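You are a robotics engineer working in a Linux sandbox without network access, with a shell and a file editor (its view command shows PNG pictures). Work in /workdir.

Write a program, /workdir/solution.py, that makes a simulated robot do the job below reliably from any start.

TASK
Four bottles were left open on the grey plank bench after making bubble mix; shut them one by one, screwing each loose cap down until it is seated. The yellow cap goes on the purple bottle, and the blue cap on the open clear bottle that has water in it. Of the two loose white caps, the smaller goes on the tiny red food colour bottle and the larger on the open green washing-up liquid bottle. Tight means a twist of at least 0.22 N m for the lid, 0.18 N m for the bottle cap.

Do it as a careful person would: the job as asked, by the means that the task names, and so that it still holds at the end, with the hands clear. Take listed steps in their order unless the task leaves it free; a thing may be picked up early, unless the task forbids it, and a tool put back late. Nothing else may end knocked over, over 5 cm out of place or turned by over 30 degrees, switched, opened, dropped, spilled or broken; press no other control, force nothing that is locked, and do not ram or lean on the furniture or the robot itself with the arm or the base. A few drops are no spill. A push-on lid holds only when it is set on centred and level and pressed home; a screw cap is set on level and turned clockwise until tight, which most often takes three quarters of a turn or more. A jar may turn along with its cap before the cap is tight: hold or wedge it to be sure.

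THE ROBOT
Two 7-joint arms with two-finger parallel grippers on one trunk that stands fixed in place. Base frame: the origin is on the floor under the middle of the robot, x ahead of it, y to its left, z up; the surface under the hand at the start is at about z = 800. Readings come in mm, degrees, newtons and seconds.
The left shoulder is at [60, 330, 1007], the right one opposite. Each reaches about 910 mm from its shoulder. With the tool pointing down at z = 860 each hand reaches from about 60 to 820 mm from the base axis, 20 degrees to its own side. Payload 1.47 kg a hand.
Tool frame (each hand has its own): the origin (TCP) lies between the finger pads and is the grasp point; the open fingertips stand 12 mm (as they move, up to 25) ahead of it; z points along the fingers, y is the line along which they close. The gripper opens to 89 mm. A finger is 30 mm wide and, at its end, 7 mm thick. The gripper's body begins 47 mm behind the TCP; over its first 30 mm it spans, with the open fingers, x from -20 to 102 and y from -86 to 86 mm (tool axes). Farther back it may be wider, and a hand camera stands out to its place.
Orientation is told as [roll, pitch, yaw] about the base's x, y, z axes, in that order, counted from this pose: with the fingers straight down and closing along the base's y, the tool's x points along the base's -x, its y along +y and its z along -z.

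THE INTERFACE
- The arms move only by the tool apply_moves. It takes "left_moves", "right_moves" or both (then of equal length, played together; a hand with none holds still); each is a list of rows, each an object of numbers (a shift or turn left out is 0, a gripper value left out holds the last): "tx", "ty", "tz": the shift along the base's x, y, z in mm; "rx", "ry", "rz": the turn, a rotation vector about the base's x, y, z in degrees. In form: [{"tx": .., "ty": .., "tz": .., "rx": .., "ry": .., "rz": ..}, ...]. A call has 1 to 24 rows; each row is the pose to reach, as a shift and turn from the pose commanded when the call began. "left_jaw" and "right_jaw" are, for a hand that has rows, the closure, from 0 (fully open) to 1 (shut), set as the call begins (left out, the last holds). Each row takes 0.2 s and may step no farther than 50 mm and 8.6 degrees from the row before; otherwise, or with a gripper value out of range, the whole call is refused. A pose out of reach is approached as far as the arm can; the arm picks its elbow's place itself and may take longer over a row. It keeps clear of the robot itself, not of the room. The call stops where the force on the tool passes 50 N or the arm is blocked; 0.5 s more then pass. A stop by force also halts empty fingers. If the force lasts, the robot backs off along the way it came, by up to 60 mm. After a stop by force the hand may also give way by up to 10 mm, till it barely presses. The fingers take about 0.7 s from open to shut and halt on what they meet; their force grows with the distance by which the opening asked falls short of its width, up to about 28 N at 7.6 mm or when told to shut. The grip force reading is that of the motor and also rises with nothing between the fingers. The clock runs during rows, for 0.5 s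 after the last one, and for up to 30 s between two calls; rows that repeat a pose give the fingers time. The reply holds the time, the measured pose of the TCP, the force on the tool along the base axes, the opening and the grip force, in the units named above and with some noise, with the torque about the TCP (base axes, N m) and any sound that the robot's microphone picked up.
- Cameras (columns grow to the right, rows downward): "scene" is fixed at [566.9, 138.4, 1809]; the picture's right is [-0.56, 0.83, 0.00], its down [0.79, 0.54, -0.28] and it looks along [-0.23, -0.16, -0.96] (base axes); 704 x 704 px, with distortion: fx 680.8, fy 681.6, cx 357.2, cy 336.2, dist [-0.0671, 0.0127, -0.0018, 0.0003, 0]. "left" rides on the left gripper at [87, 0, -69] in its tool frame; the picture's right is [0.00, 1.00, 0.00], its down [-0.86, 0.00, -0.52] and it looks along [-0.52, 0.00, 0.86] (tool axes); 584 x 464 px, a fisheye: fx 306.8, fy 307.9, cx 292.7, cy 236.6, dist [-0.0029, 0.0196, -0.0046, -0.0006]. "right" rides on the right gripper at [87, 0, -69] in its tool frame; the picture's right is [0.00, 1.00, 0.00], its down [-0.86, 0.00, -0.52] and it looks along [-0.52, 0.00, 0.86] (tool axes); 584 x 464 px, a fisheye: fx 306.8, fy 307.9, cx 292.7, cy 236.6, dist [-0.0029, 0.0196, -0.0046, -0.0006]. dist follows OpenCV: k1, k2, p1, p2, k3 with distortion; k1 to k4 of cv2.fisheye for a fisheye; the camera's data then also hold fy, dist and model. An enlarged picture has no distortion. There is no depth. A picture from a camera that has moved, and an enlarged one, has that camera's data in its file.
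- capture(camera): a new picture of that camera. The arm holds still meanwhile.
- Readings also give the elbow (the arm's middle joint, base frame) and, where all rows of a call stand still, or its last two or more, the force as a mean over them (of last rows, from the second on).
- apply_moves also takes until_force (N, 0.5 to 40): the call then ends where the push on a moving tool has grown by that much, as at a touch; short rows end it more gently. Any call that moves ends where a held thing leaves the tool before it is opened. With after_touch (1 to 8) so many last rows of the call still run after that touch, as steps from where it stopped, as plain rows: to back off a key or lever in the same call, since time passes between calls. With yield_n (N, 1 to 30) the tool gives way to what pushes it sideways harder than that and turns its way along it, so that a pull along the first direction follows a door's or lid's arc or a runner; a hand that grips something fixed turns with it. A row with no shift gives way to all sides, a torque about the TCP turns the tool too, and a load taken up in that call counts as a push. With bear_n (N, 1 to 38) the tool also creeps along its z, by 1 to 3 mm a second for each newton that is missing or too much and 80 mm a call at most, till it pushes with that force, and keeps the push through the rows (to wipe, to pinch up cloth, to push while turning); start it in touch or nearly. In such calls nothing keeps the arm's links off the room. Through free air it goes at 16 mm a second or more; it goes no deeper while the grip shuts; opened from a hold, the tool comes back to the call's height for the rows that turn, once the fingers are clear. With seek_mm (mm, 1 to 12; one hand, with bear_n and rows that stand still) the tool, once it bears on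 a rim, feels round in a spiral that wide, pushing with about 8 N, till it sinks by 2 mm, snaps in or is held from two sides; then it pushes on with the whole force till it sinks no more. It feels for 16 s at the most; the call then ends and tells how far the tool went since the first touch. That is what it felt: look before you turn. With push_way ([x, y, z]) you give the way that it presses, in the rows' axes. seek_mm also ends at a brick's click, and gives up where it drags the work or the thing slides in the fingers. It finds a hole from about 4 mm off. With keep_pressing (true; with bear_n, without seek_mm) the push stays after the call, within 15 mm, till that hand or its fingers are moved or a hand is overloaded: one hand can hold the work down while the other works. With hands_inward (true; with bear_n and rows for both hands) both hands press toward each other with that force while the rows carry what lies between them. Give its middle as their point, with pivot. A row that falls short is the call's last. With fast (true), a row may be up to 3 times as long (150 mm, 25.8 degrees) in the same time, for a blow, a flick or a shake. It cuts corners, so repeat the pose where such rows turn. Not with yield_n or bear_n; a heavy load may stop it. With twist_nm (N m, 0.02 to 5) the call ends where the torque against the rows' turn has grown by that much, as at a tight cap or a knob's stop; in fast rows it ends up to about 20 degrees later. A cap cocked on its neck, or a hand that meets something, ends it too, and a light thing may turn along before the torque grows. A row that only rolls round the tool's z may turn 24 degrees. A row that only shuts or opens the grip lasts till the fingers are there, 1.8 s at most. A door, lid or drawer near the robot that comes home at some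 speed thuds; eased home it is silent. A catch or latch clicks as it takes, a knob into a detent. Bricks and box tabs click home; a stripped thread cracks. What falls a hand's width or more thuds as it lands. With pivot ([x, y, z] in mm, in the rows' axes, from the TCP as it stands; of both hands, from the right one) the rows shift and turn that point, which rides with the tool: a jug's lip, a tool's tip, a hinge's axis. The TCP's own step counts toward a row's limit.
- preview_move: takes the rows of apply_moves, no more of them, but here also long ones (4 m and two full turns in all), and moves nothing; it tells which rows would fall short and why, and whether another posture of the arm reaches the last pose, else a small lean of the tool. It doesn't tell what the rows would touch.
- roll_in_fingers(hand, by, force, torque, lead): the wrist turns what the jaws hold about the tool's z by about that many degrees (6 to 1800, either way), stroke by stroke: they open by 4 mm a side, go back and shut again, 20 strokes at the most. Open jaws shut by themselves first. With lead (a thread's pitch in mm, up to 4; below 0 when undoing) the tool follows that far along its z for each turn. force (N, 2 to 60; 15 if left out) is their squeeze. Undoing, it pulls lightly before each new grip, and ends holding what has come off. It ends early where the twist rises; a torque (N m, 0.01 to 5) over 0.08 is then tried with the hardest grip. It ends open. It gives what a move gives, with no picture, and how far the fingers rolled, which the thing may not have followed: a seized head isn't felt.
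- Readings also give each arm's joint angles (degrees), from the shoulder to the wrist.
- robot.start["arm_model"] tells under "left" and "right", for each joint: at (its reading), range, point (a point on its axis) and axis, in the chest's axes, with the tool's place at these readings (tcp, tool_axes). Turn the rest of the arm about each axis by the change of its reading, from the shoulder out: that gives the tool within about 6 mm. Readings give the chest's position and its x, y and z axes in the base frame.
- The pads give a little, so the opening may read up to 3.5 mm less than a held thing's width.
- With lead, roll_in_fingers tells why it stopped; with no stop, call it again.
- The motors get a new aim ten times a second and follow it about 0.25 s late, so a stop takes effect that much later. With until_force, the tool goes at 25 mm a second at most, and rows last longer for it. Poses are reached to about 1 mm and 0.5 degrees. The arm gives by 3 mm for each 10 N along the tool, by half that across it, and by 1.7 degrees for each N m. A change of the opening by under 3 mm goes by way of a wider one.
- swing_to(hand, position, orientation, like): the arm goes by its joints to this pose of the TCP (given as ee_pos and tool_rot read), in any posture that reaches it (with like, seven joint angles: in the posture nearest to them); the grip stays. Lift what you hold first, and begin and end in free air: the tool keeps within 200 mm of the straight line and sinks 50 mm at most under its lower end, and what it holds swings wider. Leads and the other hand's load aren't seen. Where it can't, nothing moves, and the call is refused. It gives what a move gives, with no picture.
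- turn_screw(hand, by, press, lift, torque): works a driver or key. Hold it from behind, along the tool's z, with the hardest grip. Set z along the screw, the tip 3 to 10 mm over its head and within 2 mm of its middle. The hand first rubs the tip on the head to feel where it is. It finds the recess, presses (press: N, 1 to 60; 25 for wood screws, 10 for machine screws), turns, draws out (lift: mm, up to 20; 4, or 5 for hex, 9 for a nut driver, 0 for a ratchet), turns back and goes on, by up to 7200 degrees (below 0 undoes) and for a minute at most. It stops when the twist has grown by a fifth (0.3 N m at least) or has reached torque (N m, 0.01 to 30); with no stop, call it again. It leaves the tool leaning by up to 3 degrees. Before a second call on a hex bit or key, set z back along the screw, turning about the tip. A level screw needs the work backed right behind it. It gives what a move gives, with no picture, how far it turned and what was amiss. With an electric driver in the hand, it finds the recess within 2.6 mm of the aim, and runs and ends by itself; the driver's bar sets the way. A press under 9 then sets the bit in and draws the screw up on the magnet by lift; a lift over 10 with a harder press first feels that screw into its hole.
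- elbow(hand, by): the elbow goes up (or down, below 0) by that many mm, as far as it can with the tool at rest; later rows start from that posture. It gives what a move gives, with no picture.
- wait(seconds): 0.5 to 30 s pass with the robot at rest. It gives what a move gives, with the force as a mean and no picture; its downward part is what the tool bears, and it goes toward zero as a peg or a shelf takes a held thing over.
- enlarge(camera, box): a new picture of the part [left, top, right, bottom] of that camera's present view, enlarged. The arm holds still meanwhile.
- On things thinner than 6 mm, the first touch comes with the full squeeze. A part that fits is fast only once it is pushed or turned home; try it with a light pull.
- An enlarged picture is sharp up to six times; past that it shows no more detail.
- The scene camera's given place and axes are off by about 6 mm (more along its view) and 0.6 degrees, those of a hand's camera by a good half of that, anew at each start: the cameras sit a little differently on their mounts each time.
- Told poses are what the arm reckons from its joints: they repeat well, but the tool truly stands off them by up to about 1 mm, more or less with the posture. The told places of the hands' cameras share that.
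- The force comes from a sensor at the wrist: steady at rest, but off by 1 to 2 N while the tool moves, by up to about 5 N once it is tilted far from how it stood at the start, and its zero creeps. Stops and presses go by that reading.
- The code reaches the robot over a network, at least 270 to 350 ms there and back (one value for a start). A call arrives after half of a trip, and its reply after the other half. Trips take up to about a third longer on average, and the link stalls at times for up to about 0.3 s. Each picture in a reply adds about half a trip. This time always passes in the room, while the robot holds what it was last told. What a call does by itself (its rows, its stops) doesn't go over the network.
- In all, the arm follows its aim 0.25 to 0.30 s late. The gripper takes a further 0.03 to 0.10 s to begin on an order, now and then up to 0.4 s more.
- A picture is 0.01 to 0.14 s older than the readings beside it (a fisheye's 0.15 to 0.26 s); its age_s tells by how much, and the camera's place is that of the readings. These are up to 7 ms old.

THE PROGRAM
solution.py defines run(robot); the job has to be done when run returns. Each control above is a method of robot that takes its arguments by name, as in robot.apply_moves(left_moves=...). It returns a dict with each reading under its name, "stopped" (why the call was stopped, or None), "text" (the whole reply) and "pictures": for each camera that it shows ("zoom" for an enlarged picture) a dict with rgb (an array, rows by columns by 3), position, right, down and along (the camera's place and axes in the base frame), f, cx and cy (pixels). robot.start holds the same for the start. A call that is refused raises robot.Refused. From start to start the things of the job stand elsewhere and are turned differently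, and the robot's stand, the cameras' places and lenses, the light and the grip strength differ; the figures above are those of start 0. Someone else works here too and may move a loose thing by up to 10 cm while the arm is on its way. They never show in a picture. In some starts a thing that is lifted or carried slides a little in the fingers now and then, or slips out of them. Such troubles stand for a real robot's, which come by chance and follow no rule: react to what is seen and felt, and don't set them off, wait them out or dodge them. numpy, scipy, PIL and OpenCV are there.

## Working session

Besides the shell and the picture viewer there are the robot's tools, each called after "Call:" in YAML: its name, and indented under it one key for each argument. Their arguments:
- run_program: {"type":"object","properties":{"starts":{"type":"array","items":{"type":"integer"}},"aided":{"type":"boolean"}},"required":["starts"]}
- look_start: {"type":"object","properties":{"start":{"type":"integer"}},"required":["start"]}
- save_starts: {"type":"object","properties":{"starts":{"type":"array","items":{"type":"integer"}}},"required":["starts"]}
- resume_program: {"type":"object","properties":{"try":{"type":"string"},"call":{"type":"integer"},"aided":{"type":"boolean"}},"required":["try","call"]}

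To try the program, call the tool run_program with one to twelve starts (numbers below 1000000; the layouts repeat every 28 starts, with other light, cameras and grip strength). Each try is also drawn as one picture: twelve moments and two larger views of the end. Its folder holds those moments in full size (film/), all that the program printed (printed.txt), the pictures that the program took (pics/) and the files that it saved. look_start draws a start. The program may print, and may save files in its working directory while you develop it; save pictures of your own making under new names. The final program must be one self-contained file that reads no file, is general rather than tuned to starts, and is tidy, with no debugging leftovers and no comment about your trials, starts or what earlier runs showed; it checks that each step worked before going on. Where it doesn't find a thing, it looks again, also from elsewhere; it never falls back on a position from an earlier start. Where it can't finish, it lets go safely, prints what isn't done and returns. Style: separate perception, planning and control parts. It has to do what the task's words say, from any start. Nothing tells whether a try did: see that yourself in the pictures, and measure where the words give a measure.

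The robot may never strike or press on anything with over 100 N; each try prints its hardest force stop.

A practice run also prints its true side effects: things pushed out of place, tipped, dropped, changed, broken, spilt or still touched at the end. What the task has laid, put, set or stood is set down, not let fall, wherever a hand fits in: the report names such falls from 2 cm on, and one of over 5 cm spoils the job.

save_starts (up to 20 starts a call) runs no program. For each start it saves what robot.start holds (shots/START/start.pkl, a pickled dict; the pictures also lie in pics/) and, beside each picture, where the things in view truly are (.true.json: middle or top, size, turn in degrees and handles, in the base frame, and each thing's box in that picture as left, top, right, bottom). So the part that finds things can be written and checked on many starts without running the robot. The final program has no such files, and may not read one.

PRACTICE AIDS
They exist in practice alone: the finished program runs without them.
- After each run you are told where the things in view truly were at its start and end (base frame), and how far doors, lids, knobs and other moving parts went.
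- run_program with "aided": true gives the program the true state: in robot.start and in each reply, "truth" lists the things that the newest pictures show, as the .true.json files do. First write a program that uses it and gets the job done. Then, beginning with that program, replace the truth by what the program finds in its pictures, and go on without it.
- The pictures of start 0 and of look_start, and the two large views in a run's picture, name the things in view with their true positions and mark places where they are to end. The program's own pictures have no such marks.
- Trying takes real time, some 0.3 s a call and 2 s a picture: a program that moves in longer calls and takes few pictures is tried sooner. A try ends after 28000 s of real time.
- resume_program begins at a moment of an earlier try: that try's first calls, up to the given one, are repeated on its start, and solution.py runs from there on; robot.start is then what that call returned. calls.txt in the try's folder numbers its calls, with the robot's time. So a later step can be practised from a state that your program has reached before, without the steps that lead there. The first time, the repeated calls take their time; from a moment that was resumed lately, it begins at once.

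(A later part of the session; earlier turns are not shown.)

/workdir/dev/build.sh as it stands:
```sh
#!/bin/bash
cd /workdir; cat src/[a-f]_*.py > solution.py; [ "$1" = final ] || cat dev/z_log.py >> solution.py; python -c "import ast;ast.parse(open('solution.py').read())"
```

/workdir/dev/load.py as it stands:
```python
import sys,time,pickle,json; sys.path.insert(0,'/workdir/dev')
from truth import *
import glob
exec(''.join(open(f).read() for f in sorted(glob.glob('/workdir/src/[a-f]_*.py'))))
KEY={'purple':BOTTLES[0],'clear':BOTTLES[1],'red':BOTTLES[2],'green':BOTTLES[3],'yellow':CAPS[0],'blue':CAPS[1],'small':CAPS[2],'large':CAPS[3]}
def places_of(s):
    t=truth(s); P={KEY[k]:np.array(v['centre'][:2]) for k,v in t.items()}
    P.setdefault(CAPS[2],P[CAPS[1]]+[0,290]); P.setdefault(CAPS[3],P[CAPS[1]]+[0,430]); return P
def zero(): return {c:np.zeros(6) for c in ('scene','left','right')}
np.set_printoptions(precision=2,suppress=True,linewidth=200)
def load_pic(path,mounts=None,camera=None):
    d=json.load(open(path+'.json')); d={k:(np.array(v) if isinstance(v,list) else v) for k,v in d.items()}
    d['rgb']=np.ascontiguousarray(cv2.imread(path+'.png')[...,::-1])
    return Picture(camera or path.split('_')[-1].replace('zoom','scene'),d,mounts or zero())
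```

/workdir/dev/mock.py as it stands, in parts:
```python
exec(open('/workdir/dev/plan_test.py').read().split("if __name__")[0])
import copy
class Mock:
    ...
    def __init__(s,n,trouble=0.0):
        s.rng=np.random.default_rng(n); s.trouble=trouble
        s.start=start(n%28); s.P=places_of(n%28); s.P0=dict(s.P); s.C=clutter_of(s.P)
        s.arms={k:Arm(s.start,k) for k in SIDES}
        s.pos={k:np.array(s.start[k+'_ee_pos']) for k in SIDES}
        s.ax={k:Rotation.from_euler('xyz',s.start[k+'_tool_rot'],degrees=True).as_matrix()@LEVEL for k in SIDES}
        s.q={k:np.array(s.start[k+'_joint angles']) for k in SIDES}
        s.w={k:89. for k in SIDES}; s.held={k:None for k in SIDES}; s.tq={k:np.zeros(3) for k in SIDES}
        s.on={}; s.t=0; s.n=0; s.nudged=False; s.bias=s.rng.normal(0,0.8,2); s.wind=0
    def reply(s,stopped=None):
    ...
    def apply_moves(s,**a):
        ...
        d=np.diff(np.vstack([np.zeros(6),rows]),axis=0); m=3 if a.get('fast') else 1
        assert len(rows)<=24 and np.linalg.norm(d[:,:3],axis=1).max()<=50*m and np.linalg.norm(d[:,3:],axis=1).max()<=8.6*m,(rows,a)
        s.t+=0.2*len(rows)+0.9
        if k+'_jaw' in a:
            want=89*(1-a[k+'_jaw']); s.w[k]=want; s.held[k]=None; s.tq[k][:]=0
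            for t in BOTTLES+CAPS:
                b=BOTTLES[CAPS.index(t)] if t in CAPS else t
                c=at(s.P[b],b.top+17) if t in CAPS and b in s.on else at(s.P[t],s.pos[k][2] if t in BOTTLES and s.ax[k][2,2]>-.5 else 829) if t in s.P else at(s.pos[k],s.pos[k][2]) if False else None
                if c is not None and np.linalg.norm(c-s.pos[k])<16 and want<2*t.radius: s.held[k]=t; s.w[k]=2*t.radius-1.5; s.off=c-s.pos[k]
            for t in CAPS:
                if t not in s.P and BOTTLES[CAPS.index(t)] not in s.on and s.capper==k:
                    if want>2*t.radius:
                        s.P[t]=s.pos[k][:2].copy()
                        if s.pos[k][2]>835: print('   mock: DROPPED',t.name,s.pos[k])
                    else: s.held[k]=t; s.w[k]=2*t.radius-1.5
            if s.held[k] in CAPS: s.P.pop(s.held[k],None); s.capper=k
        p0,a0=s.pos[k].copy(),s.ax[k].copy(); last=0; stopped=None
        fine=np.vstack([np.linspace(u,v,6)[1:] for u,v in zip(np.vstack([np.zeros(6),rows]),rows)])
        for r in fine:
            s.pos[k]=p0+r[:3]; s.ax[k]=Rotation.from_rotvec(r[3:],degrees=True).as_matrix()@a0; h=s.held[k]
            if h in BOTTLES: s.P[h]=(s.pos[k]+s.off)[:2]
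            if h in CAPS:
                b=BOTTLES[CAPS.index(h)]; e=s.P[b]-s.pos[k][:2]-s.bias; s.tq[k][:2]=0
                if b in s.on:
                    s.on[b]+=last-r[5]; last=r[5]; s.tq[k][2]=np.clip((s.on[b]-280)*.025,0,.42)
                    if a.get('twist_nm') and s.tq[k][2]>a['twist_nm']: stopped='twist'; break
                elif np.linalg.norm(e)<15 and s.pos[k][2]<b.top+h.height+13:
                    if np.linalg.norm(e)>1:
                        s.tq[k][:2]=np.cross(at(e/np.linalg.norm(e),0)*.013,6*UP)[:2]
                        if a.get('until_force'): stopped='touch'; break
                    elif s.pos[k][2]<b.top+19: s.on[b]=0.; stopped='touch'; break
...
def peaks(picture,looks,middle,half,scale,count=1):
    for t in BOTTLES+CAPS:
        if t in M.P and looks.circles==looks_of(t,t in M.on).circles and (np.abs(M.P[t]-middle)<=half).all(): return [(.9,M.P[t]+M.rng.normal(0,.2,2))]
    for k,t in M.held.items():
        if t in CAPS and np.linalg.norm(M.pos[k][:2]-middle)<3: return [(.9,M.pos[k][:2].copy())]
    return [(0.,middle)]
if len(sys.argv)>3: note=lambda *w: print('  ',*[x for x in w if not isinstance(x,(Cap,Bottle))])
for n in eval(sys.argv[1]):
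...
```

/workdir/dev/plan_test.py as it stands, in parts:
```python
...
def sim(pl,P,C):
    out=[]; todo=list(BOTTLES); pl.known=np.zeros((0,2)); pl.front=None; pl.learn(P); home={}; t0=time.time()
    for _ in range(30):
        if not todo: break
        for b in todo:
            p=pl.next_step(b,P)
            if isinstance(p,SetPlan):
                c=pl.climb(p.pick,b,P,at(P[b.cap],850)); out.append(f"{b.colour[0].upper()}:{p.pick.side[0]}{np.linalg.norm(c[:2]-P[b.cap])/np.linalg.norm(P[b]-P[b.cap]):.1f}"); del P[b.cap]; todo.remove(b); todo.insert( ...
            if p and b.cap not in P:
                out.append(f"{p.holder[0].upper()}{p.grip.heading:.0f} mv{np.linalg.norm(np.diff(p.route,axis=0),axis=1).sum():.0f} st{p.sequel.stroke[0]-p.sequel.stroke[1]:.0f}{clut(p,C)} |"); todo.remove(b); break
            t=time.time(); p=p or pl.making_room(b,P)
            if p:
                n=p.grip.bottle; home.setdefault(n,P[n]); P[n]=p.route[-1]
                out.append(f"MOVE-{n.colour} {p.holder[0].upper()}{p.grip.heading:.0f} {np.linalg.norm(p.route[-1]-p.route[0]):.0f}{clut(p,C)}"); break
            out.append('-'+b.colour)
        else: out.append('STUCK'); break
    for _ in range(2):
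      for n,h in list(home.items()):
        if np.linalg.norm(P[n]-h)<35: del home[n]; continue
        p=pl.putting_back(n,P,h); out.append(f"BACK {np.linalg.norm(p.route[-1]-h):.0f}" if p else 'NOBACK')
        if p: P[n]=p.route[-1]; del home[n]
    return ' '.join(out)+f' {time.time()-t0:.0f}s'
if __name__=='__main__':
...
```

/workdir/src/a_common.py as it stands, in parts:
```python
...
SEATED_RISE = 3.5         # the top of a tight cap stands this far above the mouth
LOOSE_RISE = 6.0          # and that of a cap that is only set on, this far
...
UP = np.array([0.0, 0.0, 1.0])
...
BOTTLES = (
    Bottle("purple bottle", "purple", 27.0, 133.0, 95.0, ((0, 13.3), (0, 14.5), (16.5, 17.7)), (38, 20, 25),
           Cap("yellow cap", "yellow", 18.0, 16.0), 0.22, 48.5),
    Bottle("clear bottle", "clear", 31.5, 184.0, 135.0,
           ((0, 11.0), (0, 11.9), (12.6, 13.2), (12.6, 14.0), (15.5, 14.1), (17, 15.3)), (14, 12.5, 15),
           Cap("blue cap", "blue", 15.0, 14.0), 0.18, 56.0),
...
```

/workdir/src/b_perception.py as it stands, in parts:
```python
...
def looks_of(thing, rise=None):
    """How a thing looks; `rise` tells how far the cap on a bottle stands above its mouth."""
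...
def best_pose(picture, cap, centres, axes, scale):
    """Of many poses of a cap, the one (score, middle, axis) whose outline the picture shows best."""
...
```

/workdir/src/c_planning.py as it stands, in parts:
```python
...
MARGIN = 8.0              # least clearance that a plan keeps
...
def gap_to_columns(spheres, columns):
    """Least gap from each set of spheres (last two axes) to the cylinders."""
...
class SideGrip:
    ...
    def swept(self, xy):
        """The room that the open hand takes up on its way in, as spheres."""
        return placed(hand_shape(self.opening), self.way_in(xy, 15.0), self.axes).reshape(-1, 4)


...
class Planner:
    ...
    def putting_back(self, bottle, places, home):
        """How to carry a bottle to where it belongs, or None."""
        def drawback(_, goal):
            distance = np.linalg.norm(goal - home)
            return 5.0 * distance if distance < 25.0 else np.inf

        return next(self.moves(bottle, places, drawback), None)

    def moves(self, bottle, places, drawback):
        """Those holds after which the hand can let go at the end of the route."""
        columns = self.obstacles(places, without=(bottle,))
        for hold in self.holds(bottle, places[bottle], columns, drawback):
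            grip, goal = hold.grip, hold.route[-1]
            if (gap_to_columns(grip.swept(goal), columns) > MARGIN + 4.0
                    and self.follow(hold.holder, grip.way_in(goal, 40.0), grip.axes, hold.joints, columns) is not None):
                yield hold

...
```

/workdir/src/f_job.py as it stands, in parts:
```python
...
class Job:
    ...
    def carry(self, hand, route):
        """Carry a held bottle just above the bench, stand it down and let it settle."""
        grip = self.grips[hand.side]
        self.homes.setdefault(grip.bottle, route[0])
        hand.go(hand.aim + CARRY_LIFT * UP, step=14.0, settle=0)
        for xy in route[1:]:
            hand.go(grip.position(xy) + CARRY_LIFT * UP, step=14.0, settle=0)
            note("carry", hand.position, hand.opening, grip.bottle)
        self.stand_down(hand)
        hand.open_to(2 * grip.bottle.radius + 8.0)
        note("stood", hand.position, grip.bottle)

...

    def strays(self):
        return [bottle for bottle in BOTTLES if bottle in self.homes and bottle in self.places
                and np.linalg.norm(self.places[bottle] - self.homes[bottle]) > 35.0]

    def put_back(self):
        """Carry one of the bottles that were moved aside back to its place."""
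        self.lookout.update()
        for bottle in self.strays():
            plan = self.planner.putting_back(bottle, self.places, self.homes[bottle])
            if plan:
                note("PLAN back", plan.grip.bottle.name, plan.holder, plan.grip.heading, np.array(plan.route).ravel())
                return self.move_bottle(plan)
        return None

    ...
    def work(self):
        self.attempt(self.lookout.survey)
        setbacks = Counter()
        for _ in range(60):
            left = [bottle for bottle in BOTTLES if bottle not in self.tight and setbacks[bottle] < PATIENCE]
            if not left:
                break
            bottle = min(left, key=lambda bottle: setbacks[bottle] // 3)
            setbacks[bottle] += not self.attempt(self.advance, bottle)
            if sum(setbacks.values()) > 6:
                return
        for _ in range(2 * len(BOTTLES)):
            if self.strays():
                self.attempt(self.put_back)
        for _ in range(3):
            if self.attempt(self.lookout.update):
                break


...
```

```bash
cd /workdir && python - <<'E'
p='src/c_planning.py'; s=open(p).read()
s=s.replace('''        """How to carry a bottle to where it belongs, or None."""
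        def drawback(_, goal):
            distance = np.linalg.norm(goal - home)
            return 5.0 * distance if distance < 25.0 else np.inf
''','''        """How to carry a bottle to where it belongs, or at least nearer to it, or None."""
        within = min(38.0, np.linalg.norm(places[bottle] - home) - 12.0)

        def drawback(_, goal):
            distance = np.linalg.norm(goal - home)
            return 8.0 * distance if distance < within else np.inf
''')
s=s.replace("gap_to_columns(grip.swept(goal), columns) > MARGIN + 4.0","gap_to_columns(grip.swept(goal), columns) > MARGIN")
open(p,'w').write(s)
p='src/f_job.py'; s=open(p).read()
s=s.replace('''        self.homes.setdefault(grip.bottle, route[0])
''','''        self.homes[grip.bottle] = self.homes.pop(grip.bottle, route[0])
''')
s=s.replace('''    def strays(self):
        return [bottle for bottle in BOTTLES if bottle in self.homes and bottle in self.places
                and np.linalg.norm(self.places[bottle] - self.homes[bottle]) > 35.0]
''','''    def strays(self, by):
        """The bottles that stand this far from where they belong, the one that was moved last first."""
        return [thing for thing, home in reversed(self.homes.items())
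                if thing in BOTTLES and thing in self.places and np.linalg.norm(self.places[thing] - home) > by]
''').replace("for bottle in self.strays():","for bottle in self.strays(22.0):").replace("if self.strays():","if self.strays(30.0):")
open(p,'w').write(s)
p='dev/plan_test.py'; s=open(p).read()
a=s.index("    for _ in range(2):\n      for n,h"); b=s.index("    return ' '.join(out)")
s=s[:a]+'''    st=lambda by:[n for n,h in reversed(home.items()) if np.linalg.norm(P[n]-h)>by]
    while st(30):
        for n in st(22):
            p=pl.putting_back(n,P,home[n])
            if p: P[n]=p.route[-1]; out.append(f"BACK {np.linalg.norm(p.route[-1]-home[n]):.0f}"); break
        else: out.append('NOBACK' if st(45) else 'near'); break
'''+s[b:]
s=s.replace("home.setdefault(n,P[n]);","home[n]=home.pop(n,P[n]);")
open(p,'w').write(s)
p='dev/mock.py'; s=open(p).read()
s=s.replace("if h in BOTTLES: s.P[h]=(s.pos[k]+s.off)[:2]","if h in BOTTLES:\n                s.P[h]=(s.pos[k]+s.offs[k])[:2]\n                if a.get('until_force') and s.pos[k][2]<s.z0[k]: stopped='touch'; break")
s=s.replace("s.off=c-s.pos[k]","s.offs[k]=c-s.pos[k]; s.z0[k]=s.pos[k][2]").replace("s.on={};","s.on={}; s.offs={}; s.z0={};")
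s=s.replace("looks.circles==looks_of(t,t in M.on).circles","looks.circles in ([looks_of(t,r).circles for r in (LOOSE_RISE,SEATED_RISE)] if t in M.on else [looks_of(t).circles])")
s=s.replace("if len(sys.argv)>3","""def best_pose(picture,cap,centres,axes,scale):
    for k,t in M.held.items():
        if t==cap: return .8,M.pos[k]-(13+cap.height/2)*UP,UP
    return 0.,centres[0],UP
if len(sys.argv)>3""")
open(p,'w').write(s)
E
export OMP_NUM_THREADS=1; (python dev/plan_test.py '[1,4,21,23,24,12,0]+list(range(28,50))' > /tmp/a.txt 2>&1 &) ; python dev/mock.py '[0,3,24]' 0 2>&1 | tail -40; sleep 45; cat /tmp/a.txt
```

```text
== 0
tight: ['green bottle', 'purple bottle', 'clear bottle', 'red bottle']
  time 541 calls 243 {'purple': (293, 0), 'clear': (292, 1), 'red': (293, 0), 'green': (293, 0)}
== 3
Setback: the blue cap does not go over the neck.
Setback: the blue cap does not go over the neck.
Setback: the small white cap does not go over the neck.
Setback: the small white cap does not go over the neck.
Setback: the large white cap does not go over the neck.
Setback: the large white cap does not go over the neck.
tight: ['green bottle', 'purple bottle', 'clear bottle', 'red bottle']
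  time 1334 calls 731 {'purple': (293, 0), 'clear': (292, 0), 'red': (293, 2), 'green': (293, 1)}
== 24
tight: ['green bottle', 'purple bottle', 'clear bottle', 'red bottle']
  time 695 calls 325 {'purple': (293, 1), 'clear': (292, 0), 'red': (293, 1), 'green': (293, 0)}
1  P:r0.8 L-30 mv0 st170 | MOVE-green L12 168 MOVE-clear L-6 75 C:r0.2 L-96 mv0 st170 | R:l0.8 R30 mv0 st90 | G:l0.8 L-30 mv0 st170 | BACK 4 BACK 0 5s
4  P:r0.8 L-24 mv0 st170 | MOVE-green L0 112 MOVE-clear L-48 35 C:r0.2 L-48 mv0 st170 | R:l0.8 R18 mv0 st90 | G:r0.8 L-66 mv0 st170 | BACK 0 BACK 0 6s
21  P:r0.8 L-60 mv0 st170 | MOVE-clear L-12 90 C:r0.6 L-18 mv0 st170 | R:l0.8 R60 mv0 st90 | MOVE-green L6 250 G:l0.8 R18 mv0 st170 | BACK 0 BACK 0 6s
23  P:r0.8 L-30 mv0 st170 | MOVE-green L-60 127 MOVE-clear L-18 56 C:r0.8 L-24 mv0 st170 | R:l0.4 L-72 mv225 st50 | G:l0.6 R54 mv0 st170 | BACK 0 BACK 0 6s
24  MOVE-purple R-12 50 P:r0.8 L-66 mv0 st170 | MOVE-clear L12 177 C:r0.8 L-54 mv0 st170 | MOVE-red R60 75 R:l0.8 R60 mv0 st90 | MOVE-green R6 190 G:l0.6 R24 mv0 st170 | BACK 0 BACK 0 BACK 0 BACK 0 9s
12  P:r0.8 L-24 mv0 st170 | MOVE-clear R12 56 C:l0.8 R18 mv0 st170 | R:l0.4 MOVE-green L18 292 R66 mv0 st90 | G:l0.8 L-66 mv0 st170 | BACK 0 BACK 0 6s
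0  P:r0.4 MOVE-clear L-24 90 L-72 mv0 st170 | C:r0.8 L-24 mv0 st170 | R:l0.2 MOVE-green R66 158 R24 mv0 st90 | G:l0.6 R66 mv0 st170 | BACK 0 BACK 0 9s
28 blue cap P:r0.4 L-30 mv0 st170 | C:r0.2 L-30 mv0 st170 | R:l0.2 MOVE-green L-78 158 R24 mv0 st90 | G:l0.6 R66 mv0 st170 | BACK 0 6s
29 purple bottle P:r0.6 L-24 mv0 st170 | MOVE-green L42 158 MOVE-clear L-12 79 C:r0.8 L-12 mv0 st170 | R:l0.8 R30 mv0 st90 | G:l0.8 R-24 mv0 st170 | BACK 0 BACK 0 5s
30 purple bottle P:r0.4 L-24 mv0 st170 | C:r0.8 R12 mv0 st170 | R:l0.8 R30 mv0 st90 | MOVE-green R-36 25 G:l0.8 R-36 mv0 st170 | 3s
31 yellow cap P:r0.8 L-12 mv0 st170 | C:r0.8 L-18 mv0 st170 | MOVE-red L6 125 R:l0.8 R24 mv0 st90 | MOVE-green R-6 152 G:l0.8 R0 mv0 st170 | BACK 0 BACK 0 5s
32 clear bottle P:r0.8 L0 mv0 st170 | C:r0.8 MOVE-purple R30 90 L30 mv0 st170 | R:l0.8 R18 mv0 st90 | G:r0.8 L-60 mv0 st170 | BACK 0 4s
33 large white cap P:r0.0 L-6 mv0 st170 | C:r0.6 L-54 mv0 st170 | MOVE-red R-12 79 R:l0.8 R-12 mv0 st100 | MOVE-green R6 125 G:l0.6 R18 mv0 st170 | BACK 0 BACK 0 4s
34 purple bottle P:r0.6 L18 mv0 st170 | C:r0.8 L-18 mv0 st170 | MOVE-red R18 79 R:l0.8 R60 mv0 st100 | MOVE-green L-54 158 G:l0.8 R24 mv0 st170 | BACK 0 BACK 0 5s
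35 purple bottle P:r0.8 L-30 mv0 st170 | C:r0.8 L-18 mv0 st170 | R:l0.8 R54 mv0 st100 | MOVE-green L-78 152 G:l0.8 R-18 mv0 st170 | BACK 7 3s
```

```bash
cd /workdir && dev/build.sh && cat /tmp/a.txt | tail -15
```

```text
21  P:r0.8 L-60 mv0 st170 | MOVE-clear L-12 90 C:r0.6 L-18 mv0 st170 | R:l0.8 R60 mv0 st90 | MOVE-green L6 250 G:l0.8 R18 mv0 st170 | BACK 0 BACK 0 6s
23  P:r0.8 L-30 mv0 st170 | MOVE-green L-60 127 MOVE-clear L-18 56 C:r0.8 L-24 mv0 st170 | R:l0.4 L-72 mv225 st50 | G:l0.6 R54 mv0 st170 | BACK 0 BACK 0 6s
24  MOVE-purple R-12 50 P:r0.8 L-66 mv0 st170 | MOVE-clear L12 177 C:r0.8 L-54 mv0 st170 | MOVE-red R60 75 R:l0.8 R60 mv0 st90 | MOVE-green R6 190 G:l0.6 R24 mv0 st170 | BACK 0 BACK 0 BACK 0 BACK 0 9s
12  P:r0.8 L-24 mv0 st170 | MOVE-clear R12 56 C:l0.8 R18 mv0 st170 | R:l0.4 MOVE-green L18 292 R66 mv0 st90 | G:l0.8 L-66 mv0 st170 | BACK 0 BACK 0 6s
0  P:r0.4 MOVE-clear L-24 90 L-72 mv0 st170 | C:r0.8 L-24 mv0 st170 | R:l0.2 MOVE-green R66 158 R24 mv0 st90 | G:l0.6 R66 mv0 st170 | BACK 0 BACK 0 9s
28 blue cap P:r0.4 L-30 mv0 st170 | C:r0.2 L-30 mv0 st170 | R:l0.2 MOVE-green L-78 158 R24 mv0 st90 | G:l0.6 R66 mv0 st170 | BACK 0 6s
29 purple bottle P:r0.6 L-24 mv0 st170 | MOVE-green L42 158 MOVE-clear L-12 79 C:r0.8 L-12 mv0 st170 | R:l0.8 R30 mv0 st90 | G:l0.8 R-24 mv0 st170 | BACK 0 BACK 0 5s
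30 purple bottle P:r0.4 L-24 mv0 st170 | C:r0.8 R12 mv0 st170 | R:l0.8 R30 mv0 st90 | MOVE-green R-36 25 G:l0.8 R-36 mv0 st170 | 3s
31 yellow cap P:r0.8 L-12 mv0 st170 | C:r0.8 L-18 mv0 st170 | MOVE-red L6 125 R:l0.8 R24 mv0 st90 | MOVE-green R-6 152 G:l0.8 R0 mv0 st170 | BACK 0 BACK 0 5s
32 clear bottle P:r0.8 L0 mv0 st170 | C:r0.8 MOVE-purple R30 90 L30 mv0 st170 | R:l0.8 R18 mv0 st90 | G:r0.8 L-60 mv0 st170 | BACK 0 4s
33 large white cap P:r0.0 L-6 mv0 st170 | C:r0.6 L-54 mv0 st170 | MOVE-red R-12 79 R:l0.8 R-12 mv0 st100 | MOVE-green R6 125 G:l0.6 R18 mv0 st170 | BACK 0 BACK 0 4s
34 purple bottle P:r0.6 L18 mv0 st170 | C:r0.8 L-18 mv0 st170 | MOVE-red R18 79 R:l0.8 R60 mv0 st100 | MOVE-green L-54 158 G:l0.8 R24 mv0 st170 | BACK 0 BACK 0 5s
35 purple bottle P:r0.8 L-30 mv0 st170 | C:r0.8 L-18 mv0 st170 | R:l0.8 R54 mv0 st100 | MOVE-green L-78 152 G:l0.8 R-18 mv0 st170 | BACK 7 3s
36 green bottle P:r0.8 L-18 mv0 st170 | C:r0.8 L-18 mv0 st170 | R:l0.8 R18 mv0 st90 | MOVE-green R-18 100 G:l0.8 R18 mv0 st170 | BACK 0 3s
37 clear bottle P:r0.8 L-30 mv0 st170 | MOVE-clear L12 100 C:r0.8 L-6 mv0 st170 | MOVE-green R66 71 R:l0.4 R12 mv0 st90 | G:l0.6 R60 mv0 st170 | BACK 0 BACK 0 6s
```

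Call:
run_program:
  starts: [1,6,0,18]
  aided: true

```text
start 1: the program ran to its end; ended at 744 s after 494 calls; force stops 0; side effects: none; picture: runs/021_start1/film.png
truly, at the start (base frame, mm): food colour bottle middle [487.0, 115.0, 836.0], turned 9.0 degrees; washing-up liquid bottle middle [577.0, -11.0, 881.0], turned -81.0 degrees; empty plastic bottle middle [672.0, -27.0, 892.0], turned 94.0 degrees; bubble mix bottle middle [588.0, -241.0, 866.0], turned 66.0 degrees; lid middle [440.0, 60.0, 808.0], turned -90.0 degrees; lid middle [440.0, 200.0, 808.0], turned -90.0 degrees; bottle cap middle [440.0, -230.0, 807.0], turned -90.0 degrees; lid middle [440.0, -90.0, 808.0], turned -90.0 degrees
truly, at the end (base frame, mm): food colour bottle middle [487.0, 115.0, 836.0], turned 9.0 degrees; washing-up liquid bottle middle [579.0, -11.0, 881.0], turned -77.0 degrees; empty plastic bottle middle [678.0, -31.0, 892.0], turned 93.0 degrees; bubble mix bottle middle [591.0, -240.0, 866.0], turned 64.0 degrees; lid middle [591.0, -240.0, 929.0], turned -39.0 degrees; bottle base middle [655.0, 500.0, 812.0], turned -80.0 degrees; sponge middle [660.0, -550.0, 816.0]
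truly, parts that move: air pump dial turns from 0 (shut) to 90 (open) degrees: 0 at the start, 0 to 0 on the way, 0 at the end
<pur [ 424. -187.  866.] y66.0 t0>
[436 644s] regrip 35.2 [ 0.3 -0.6 0.2] 0.01
[437 648s] turn 246 -0.11 True 12.3 [0.2 0.7 0.2] 0.08 <yel [ 423. -186.  929.] y-22.0 t0> <pur [ 423. -186.  867.] y67.0 t0>
[438 649s] turn 252 0.17 True 12.2 [ 0.4 -0.6 0.3] -0.16 <yel [ 424. -187.  929.] y-28.0 t0> <pur [ 424. -187.  867.] y66.0 t0>
[439 650s] turn 255 0.22 True 12.2 [ 0.3 -0.5 0.2] -0.18 <yel [ 423. -187.  929.] y-31.0 t0> <pur [ 424. -187.  867.] y66.0 t0>
[440 652s] turn 257 0.27 True 12.2 [ 0.4 -1.1 0.3] -0.21 <yel [ 424. -187.  929.] y-33.0 t0> <pur [ 424. -187.  867.] y66.0 t0>
[441 653s] turn 259 0.29 True 12.1 [ 0.4 -0.7 0.3] -0.3 <yel [ 424. -187.  929.] y-35.0 t0> <pur [ 424. -187.  867.] y66.0 t0>
[442 654s] turn 261 0.3 True 12.1 [ 0.2 -0.6 0.6] -0.31 <yel [ 424. -187.  929.] y-37.0 t0> <pur [ 424. -187.  867.] y66.0 t0>
[446 657s] sight purple bottle (([ 423.1, -186.9]), 0.85) [ 422.9 -186.2] <pur [ 423. -186.  867.] y66.0 t0> <yel [ 423. -186.  929.] y-36.0 t0>
[446 657s] level [0.7 0.2 0. ]
[450 668s] JUMP yellow cap [423.0, -186.0, 939.0] [590.0, -240.0, 938.0] 0 hands [[349.8, 478.5, 1109.4], [586.7, -249.4, 857.9]]
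[450 668s] carry [ 586.7 -249.4 857.9] 52.8 <pur [ 590. -240.  876.] y64.0 t0>
[452 671s] stood [ 586.8 -249.  848.9] <pur [ 591. -240.  866.] y64.0 t0>
[457 679s] PLAN back clear bottle left -78.0 [597.8 -17.9 676.4 -26.8]
[463 686s] sight clear bottle (([596.4, -18.7]), 0.7) [597.8 -17.9] <cle [597. -21. 892.] y94.0 t0> <blu [597. -21. 979.] y-87.0 t0>
[467 693s] holding 58.8 13.0 [ 0.1 -0.4 0.9] <cle [597. -21. 892.] y93.0 t0>
[469 697s] JUMP blue cap [597.0, -22.0, 989.0] [677.0, -30.0, 989.0] 0 hands [[675.3, -19.9, 857.7], [349.8, -478.7, 1110.1]]
[469 697s] carry [675.3 -19.9 857.7] 58.8 <cle [677. -30. 902.] y93.0 t0>
[471 700s] stood [674.9 -20.3 847.9] <cle [678. -31. 892.] y93.0 t0>
[476 710s] PLAN back green bottle left 12.0 [ 446.8 -115.8 577.9 -11.2]
[481 719s] sight green bottle (([ 444.7, -114.7]), 0.86) [ 446.8 -115.8] <gre [ 445. -115.  881.] y-78.0 t0> <whi [ 445. -115.  959.] y-22.0 t0>
[485 726s] holding 55.5 17.6 [-0.5 -1.1 1.1] <gre [ 445. -115.  882.] y-77.0 t0>
[487 731s] JUMP large white cap [445.0, -115.0, 968.0] [578.0, -12.0, 969.0] 1 hands [[570.4, -12.9, 858.2], [349.8, -478.7, 1110.1]]
[487 731s] carry [570.4 -12.9 858.2] 55.5 <gre [578. -12. 892.] y-77.0 t1>
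[489 734s] stood [570.2 -13.4 848.2] <gre [579. -11. 881.] y-77.0 t0>
tight: ['clear bottle', 'purple bottle', 'green bottle', 'red bottle']

start 6: the program ran to its end; ended at 652 s after 457 calls; force stops 0; side effects: none; picture: runs/021_start6/film.png
truly, at the start (base frame, mm): food colour bottle middle [740.0, 220.0, 836.0], turned 71.0 degrees; washing-up liquid bottle middle [727.0, -9.0, 881.0], turned -30.0 degrees; empty plastic bottle middle [634.0, -68.0, 892.0], turned 93.0 degrees; bubble mix bottle middle [672.0, -266.0, 866.0], turned -75.0 degrees; bottle cap middle [440.0, -230.0, 807.0], turned -90.0 degrees; lid middle [440.0, -90.0, 808.0], turned -90.0 degrees
truly, at the end (base frame, mm): food colour bottle middle [666.0, 224.0, 836.0], turned 71.0 degrees; washing-up liquid bottle middle [559.0, 35.0, 881.0], turned -30.0 degrees; empty plastic bottle middle [635.0, -70.0, 892.0], turned 95.0 degrees; bubble mix bottle middle [674.0, -266.0, 866.0], turned -73.0 degrees; lid middle [440.0, 200.0, 808.0], turned -90.0 degrees; lid middle [666.0, 224.0, 869.0], turned 35.0 degrees; bottle cap middle [635.0, -70.0, 979.0], turned -69.0 degrees; bottle base middle [655.0, 500.0, 812.0], turned -80.0 degrees; bottomless bottle middle [775.0, 400.0, 880.0], turned -60.0 degrees; lid middle [674.0, -266.0, 929.0], turned -20.0 degrees; sponge middle [660.0, -550.0, 816.0]
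truly, parts that move: air pump dial turns from 0 (shut) to 90 (open) degrees: 0 at the start, 0 to 0 on the way, 0 at the end; hand pump plunger slides from 0 (shut) to 50 (open) mm: -0 at the start, -0 to -0 on the way, -0 at the end
LAN set green bottle left 41 -30 [ 59.6 -110.4]
[407 585s] sight green bottle (([559.9, 36. ]), 0.67) [560.5 36.8] <gre [559.  35. 881.] y-30.0 t0>
[411 590s] sight green bottle (([559.8, 36. ]), 0.66) [559.9 36. ] <gre [559.  35. 881.] y-30.0 t0>
[411 590s] neck [([559.9, 36. ]), ([559.8, 36. ])]
[417 598s] sight large white cap None [440.5 201.8] <whi [440. 200. 808.] y-90.0 t0>
Setback: the left camera does not show the large white cap where it was.
[417 598s] state <pur [ 674. -266.  866.] y-73.0 t0> <cle [635. -70. 892.] y95.0 t0> <red [666. 224. 836.] y71.0 t0> <gre [559.  35. 881.] y-30.0 t0> <yel [ 674. -266.  929.] y-20.0 t0> <blu [635. -70. 979.] y-69.0 t0> <whi [666. 224. 869.] y35.0 t0> <whi [440. 200. 808.] y-90.0 t0>
[422 604s] search scene large white cap (([440.5, 201.8]), 0.92) <whi [440. 200. 808.] y-90.0 t0>
[422 604s] PLAN set green bottle left 71 -30 [ 59.5 -110.5]
[428 612s] sight green bottle (([559.8, 35.8]), 0.67) [559.8 36. ] <gre [559.  35. 881.] y-30.0 t0>
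[431 616s] sight green bottle (([559.8, 35.9]), 0.67) [559.8 35.8] <gre [559.  35. 881.] y-30.0 t0>
[431 616s] neck [([559.8, 35.8]), ([559.8, 35.8])]
[437 625s] sight large white cap None [440.5 201.8] <whi [440. 200. 808.] y-90.0 t0>
Setback: the left camera does not show the large white cap where it was.
[437 625s] state <pur [ 674. -266.  866.] y-73.0 t0> <cle [635. -70. 892.] y95.0 t0> <red [666. 224. 836.] y71.0 t0> <gre [559.  35. 881.] y-30.0 t0> <yel [ 674. -266.  929.] y-20.0 t0> <blu [635. -70. 979.] y-69.0 t0> <whi [666. 224. 869.] y35.0 t0> <whi [440. 200. 808.] y-90.0 t0>
[442 631s] search scene large white cap (([440.5, 201.8]), 0.92) <whi [440. 200. 808.] y-90.0 t0>
[442 631s] PLAN set green bottle left -109 -30 [ 59.5 -110.5]
[448 639s] sight green bottle (([559.4, 35.8]), 0.66) [559.8 35.9] <gre [559.  35. 881.] y-30.0 t0>
[452 644s] sight green bottle (([560.1, 36.2]), 0.66) [559.4 35.8] <gre [559.  35. 881.] y-30.0 t0>
[452 644s] neck [([559.5, 35.8]), ([560. , 36.2])]
[457 651s] sight large white cap None [440.5 201.8] <whi [440. 200. 808.] y-90.0 t0>
Setback: the left camera does not show the large white cap where it was.
[457 651s] state <pur [ 674. -266.  866.] y-73.0 t0> <cle [635. -70. 892.] y95.0 t0> <red [666. 224. 836.] y71.0 t0> <gre [559.  35. 881.] y-30.0 t0> <yel [ 674. -266.  929.] y-20.0 t0> <blu [635. -70. 979.] y-69.0 t0> <whi [666. 224. 869.] y35.0 t0> <whi [440. 200. 808.] y-90.0 t0>
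tight: ['red bottle', 'purple bottle', 'clear bottle']

start 0: the program ran to its end; ended at 698 s after 468 calls; force stops 0; side effects: none; picture: runs/021_start0/film.png
truly, at the start (base frame, mm): food colour bottle middle [627.0, 134.0, 836.0], turned 72.0 degrees; washing-up liquid bottle middle [489.0, 98.0, 881.0], turned 94.0 degrees; empty plastic bottle middle [497.0, -138.0, 892.0], turned 15.0 degrees; bubble mix bottle middle [488.0, -300.0, 866.0], turned -113.0 degrees; lid middle [390.0, 200.0, 808.0], turned -90.0 degrees; lid middle [390.0, 60.0, 808.0], turned -90.0 degrees; bottle cap middle [390.0, -230.0, 807.0], turned -90.0 degrees; lid middle [390.0, -90.0, 808.0], turned -90.0 degrees
truly, at the end (base frame, mm): food colour bottle middle [626.0, 134.0, 836.0], turned 70.0 degrees; washing-up liquid bottle middle [488.0, 101.0, 881.0], turned 94.0 degrees; empty plastic bottle middle [499.0, -140.0, 892.0], turned 9.0 degrees; bubble mix bottle middle [486.0, -300.0, 866.0], turned -117.0 degrees; lid middle [486.0, -300.0, 929.0], turned -15.0 degrees; bottle cap middle [499.0, -140.0, 979.0], turned -79.0 degrees; bottle base middle [605.0, 500.0, 812.0], turned -80.0 degrees; sponge middle [610.0, -550.0, 816.0]; lid middle [488.0, 101.0, 959.0], turned 17.0 degrees
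truly, parts that move: air pump dial turns from 0 (shut) to 90 (open) degrees: 0 at the start, 0 to 0 on the way, 0 at the end
 t0>
[402 584s] holding 55.5 16.8 [2.4 2.8 2.4] <gre [510. 250. 881.] y94.0 t0>
[407 590s] sight green bottle (([509.9, 249.7]), 0.79) [510. 249.1] <gre [510. 250. 881.] y94.0 t0> <whi [510. 250. 961.] y-78.0 t0>
[409 594s] regrip 31.2 [ 0.5 -0.5 -0.3] -0.02
[410 600s] turn 170 0.03 False 17.7 [-0.8 -0.1 3.9] 0.1 <whi [510. 250. 960.] y112.0 t0> <gre [510. 250. 882.] y94.0 t0>
[414 606s] regrip 31.2 [ 1.4 -0.7 0.3] -0.03
[415 610s] turn 252 -0.14 True 15.0 [ 0.8 0. -0.3] 0.28 <whi [510. 249. 959.] y30.0 t0> <gre [510. 249. 882.] y94.0 t0>
[416 611s] turn 258 0.16 True 14.9 [ 0.4 -0.1 -0.2] -0.03 <whi [510. 249. 959.] y25.0 t0> <gre [510. 249. 882.] y94.0 t0>
[417 612s] turn 262 0.25 True 14.9 [ 0.5 -0.5 -0.2] -0.12 <whi [510. 249. 959.] y21.0 t0> <gre [510. 249. 882.] y94.0 t0>
[418 614s] turn 264 0.28 True 14.9 [ 0.4 -0.6 -0.1] -0.13 <whi [510. 249. 959.] y19.0 t0> <gre [510. 249. 882.] y94.0 t0>
[419 615s] turn 266 0.29 True 14.8 [ 0.2 -0.5 -0.3] -0.14 <whi [510. 249. 959.] y18.0 t0> <gre [510. 249. 882.] y93.0 t0>
[420 616s] turn 268 0.31 True 14.8 [ 0.3 -0.4 -0.3] -0.15 <whi [510. 249. 959.] y16.0 t0> <gre [510. 249. 882.] y93.0 t0>
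[424 619s] sight green bottle (([509.6, 249.7]), 0.86) [509.9 249.7] <gre [510. 249. 882.] y94.0 t0> <whi [510. 249. 959.] y16.0 t0>
[424 619s] level [-0.3 0.1 0. ]
[431 633s] PLAN back green bottle right 72.0 [509.9 249.1 487.3 98.7]
[436 640s] sight green bottle (([508.7, 248.6]), 0.8) [509.9 249.1] <gre [510. 250. 881.] y94.0 t0> <whi [510. 250. 959.] y16.0 t0>
[440 647s] holding 55.1 14.1 [2.7 2.4 2.2] <gre [509. 250. 881.] y94.0 t0>
[442 653s] JUMP large white cap [509.0, 251.0, 969.0] [487.0, 101.0, 969.0] 0 hands [[350.5, 478.6, 1110.2], [484.1, 91.9, 858.4]]
[442 653s] carry [484.1 91.9 858.4] 55.1 <gre [487. 101. 892.] y94.0 t0>
[444 656s] stood [484.6 91. 848.3] <gre [488. 101. 881.] y94.0 t0>
[449 666s] PLAN back clear bottle left -24.0 [ 571.3 -89.5 495.1 -137.7]
[455 674s] sight clear bottle (([568.4, -88.2]), 0.72) [571.3 -89.5] <cle [571. -90. 892.] y9.0 t0> <blu [571. -90. 979.] y-79.0 t0>
[459 682s] holding 58.9 10.5 [ 1.9 1.7 -2.6] <cle [571. -89. 892.] y9.0 t0>
[461 685s] JUMP blue cap [571.0, -90.0, 988.0] [497.0, -139.0, 989.0] 0 hands [[487.7, -134.2, 857.9], [350.6, -478.1, 1110.0]]
[461 685s] carry [ 487.7 -134.2 857.9] 58.9 <cle [ 497. -139.  902.] y9.0 t0>
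[463 688s] stood [ 488.7 -134.6 848.6] <cle [ 499. -140.  892.] y9.0 t0>
tight: ['red bottle', 'green bottle', 'purple bottle', 'clear bottle']

start 18: the program ran to its end; ended at 477 s after 337 calls; force stops 0; side effects: none; picture: runs/021_start18/film.png
truly, at the start (base frame, mm): food colour bottle middle [521.0, 87.0, 836.0], turned -102.0 degrees; washing-up liquid bottle middle [615.0, -50.0, 881.0], turned 111.0 degrees; empty plastic bottle middle [507.0, -116.0, 892.0], turned 80.0 degrees; bubble mix bottle middle [597.0, -224.0, 866.0], turned 175.0 degrees; lid middle [390.0, 60.0, 808.0], turned -90.0 degrees; lid middle [390.0, 200.0, 808.0], turned -90.0 degrees; bottle cap middle [390.0, -230.0, 807.0], turned -90.0 degrees; lid middle [390.0, -90.0, 808.0], turned -90.0 degrees
truly, at the end (base frame, mm): food colour bottle middle [522.0, 86.0, 836.0], turned -103.0 degrees; washing-up liquid bottle middle [615.0, -50.0, 881.0], turned 111.0 degrees; empty plastic bottle middle [509.0, -116.0, 892.0], turned 70.0 degrees; bubble mix bottle middle [598.0, -223.0, 866.0], turned 170.0 degrees; bottle cap middle [509.0, -116.0, 979.0], turned -80.0 degrees; lid middle [598.0, -223.0, 929.0], turned -22.0 degrees; lid middle [522.0, 86.0, 869.0], turned 20.0 degrees; shallow bowl middle [760.0, -220.0, 822.0], turned -90.0 degrees; bottle base middle [605.0, 500.0, 812.0], turned -80.0 degrees; lid middle [390.0, 200.0, 808.0], turned -90.0 degrees; teaspoon middle [720.0, -360.0, 807.0], turned -10.0 degrees; air pump dial middle [996.0, 39.0, 868.0], turned to 0.0 degrees (shut 0.0, open 90.0)
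truly, parts that move: air pump dial turns from 0 (shut) to 90 (open) degrees: 0 at the start, 0 to 0 on the way, 0 at the end
  86. 869.] y20.0 t0> <whi [390. 200. 808.] y-90.0 t0>
[309 436s] search scene purple bottle (([ 598. , -223.2]), 0.79) <pur [ 598. -223.  866.] y170.0 t0>
[309 436s] PLAN set green bottle right 58 -3 [116.7 -53.3]
[312 442s] gone scene purple bottle [ 598. -223.2] <pur [ 598. -223.  866.] y170.0 t0>
Setback: the purple bottle is no longer at [ 598. -223.].
[313 442s] state <pur [ 598. -223.  866.] y170.0 t0> <cle [ 509. -116.  892.] y70.0 t0> <red [522.  86. 836.] y-103.0 t0> <gre [615. -50. 881.] y111.0 t0> <yel [ 598. -223.  929.] y-22.0 t0> <blu [ 509. -116.  979.] y-80.0 t0> <whi [522.  86. 869.] y20.0 t0> <whi [390. 200. 808.] y-90.0 t0>
[317 447s] search scene purple bottle (([ 598. , -223.2]), 0.79) <pur [ 598. -223.  866.] y170.0 t0>
[317 447s] PLAN set green bottle right 58 87 [116.7 -53.3]
[320 452s] gone scene purple bottle [ 598. -223.2] <pur [ 598. -223.  866.] y170.0 t0>
Setback: the purple bottle is no longer at [ 598. -223.].
[321 452s] state <pur [ 598. -223.  866.] y170.0 t0> <cle [ 509. -116.  892.] y70.0 t0> <red [522.  86. 836.] y-103.0 t0> <gre [615. -50. 881.] y111.0 t0> <yel [ 598. -223.  929.] y-22.0 t0> <blu [ 509. -116.  979.] y-80.0 t0> <whi [522.  86. 869.] y20.0 t0> <whi [390. 200. 808.] y-90.0 t0>
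[325 457s] search scene purple bottle (([ 598. , -223.2]), 0.79) <pur [ 598. -223.  866.] y170.0 t0>
[325 457s] PLAN set green bottle right 58 -33 [116.7 -53.3]
[328 464s] gone scene purple bottle [ 598. -223.2] <pur [ 598. -223.  866.] y170.0 t0>
Setback: the purple bottle is no longer at [ 598. -223.].
[329 464s] state <pur [ 598. -223.  866.] y170.0 t0> <cle [ 509. -116.  892.] y70.0 t0> <red [522.  86. 836.] y-103.0 t0> <gre [615. -50. 881.] y111.0 t0> <yel [ 598. -223.  929.] y-22.0 t0> <blu [ 509. -116.  979.] y-80.0 t0> <whi [522.  86. 869.] y20.0 t0> <whi [390. 200. 808.] y-90.0 t0>
[333 469s] search scene purple bottle (([ 598. , -223.2]), 0.79) <pur [ 598. -223.  866.] y170.0 t0>
[333 469s] PLAN set green bottle right 58 117 [116.7 -53.3]
[336 476s] gone scene purple bottle [ 598. -223.2] <pur [ 598. -223.  866.] y170.0 t0>
Setback: the purple bottle is no longer at [ 598. -223.].
[337 476s] state <pur [ 598. -223.  866.] y170.0 t0> <cle [ 509. -116.  892.] y70.0 t0> <red [522.  86. 836.] y-103.0 t0> <gre [615. -50. 881.] y111.0 t0> <yel [ 598. -223.  929.] y-22.0 t0> <blu [ 509. -116.  979.] y-80.0 t0> <whi [522.  86. 869.] y20.0 t0> <whi [390. 200. 808.] y-90.0 t0>
tight: ['red bottle', 'purple bottle', 'clear bottle']
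```

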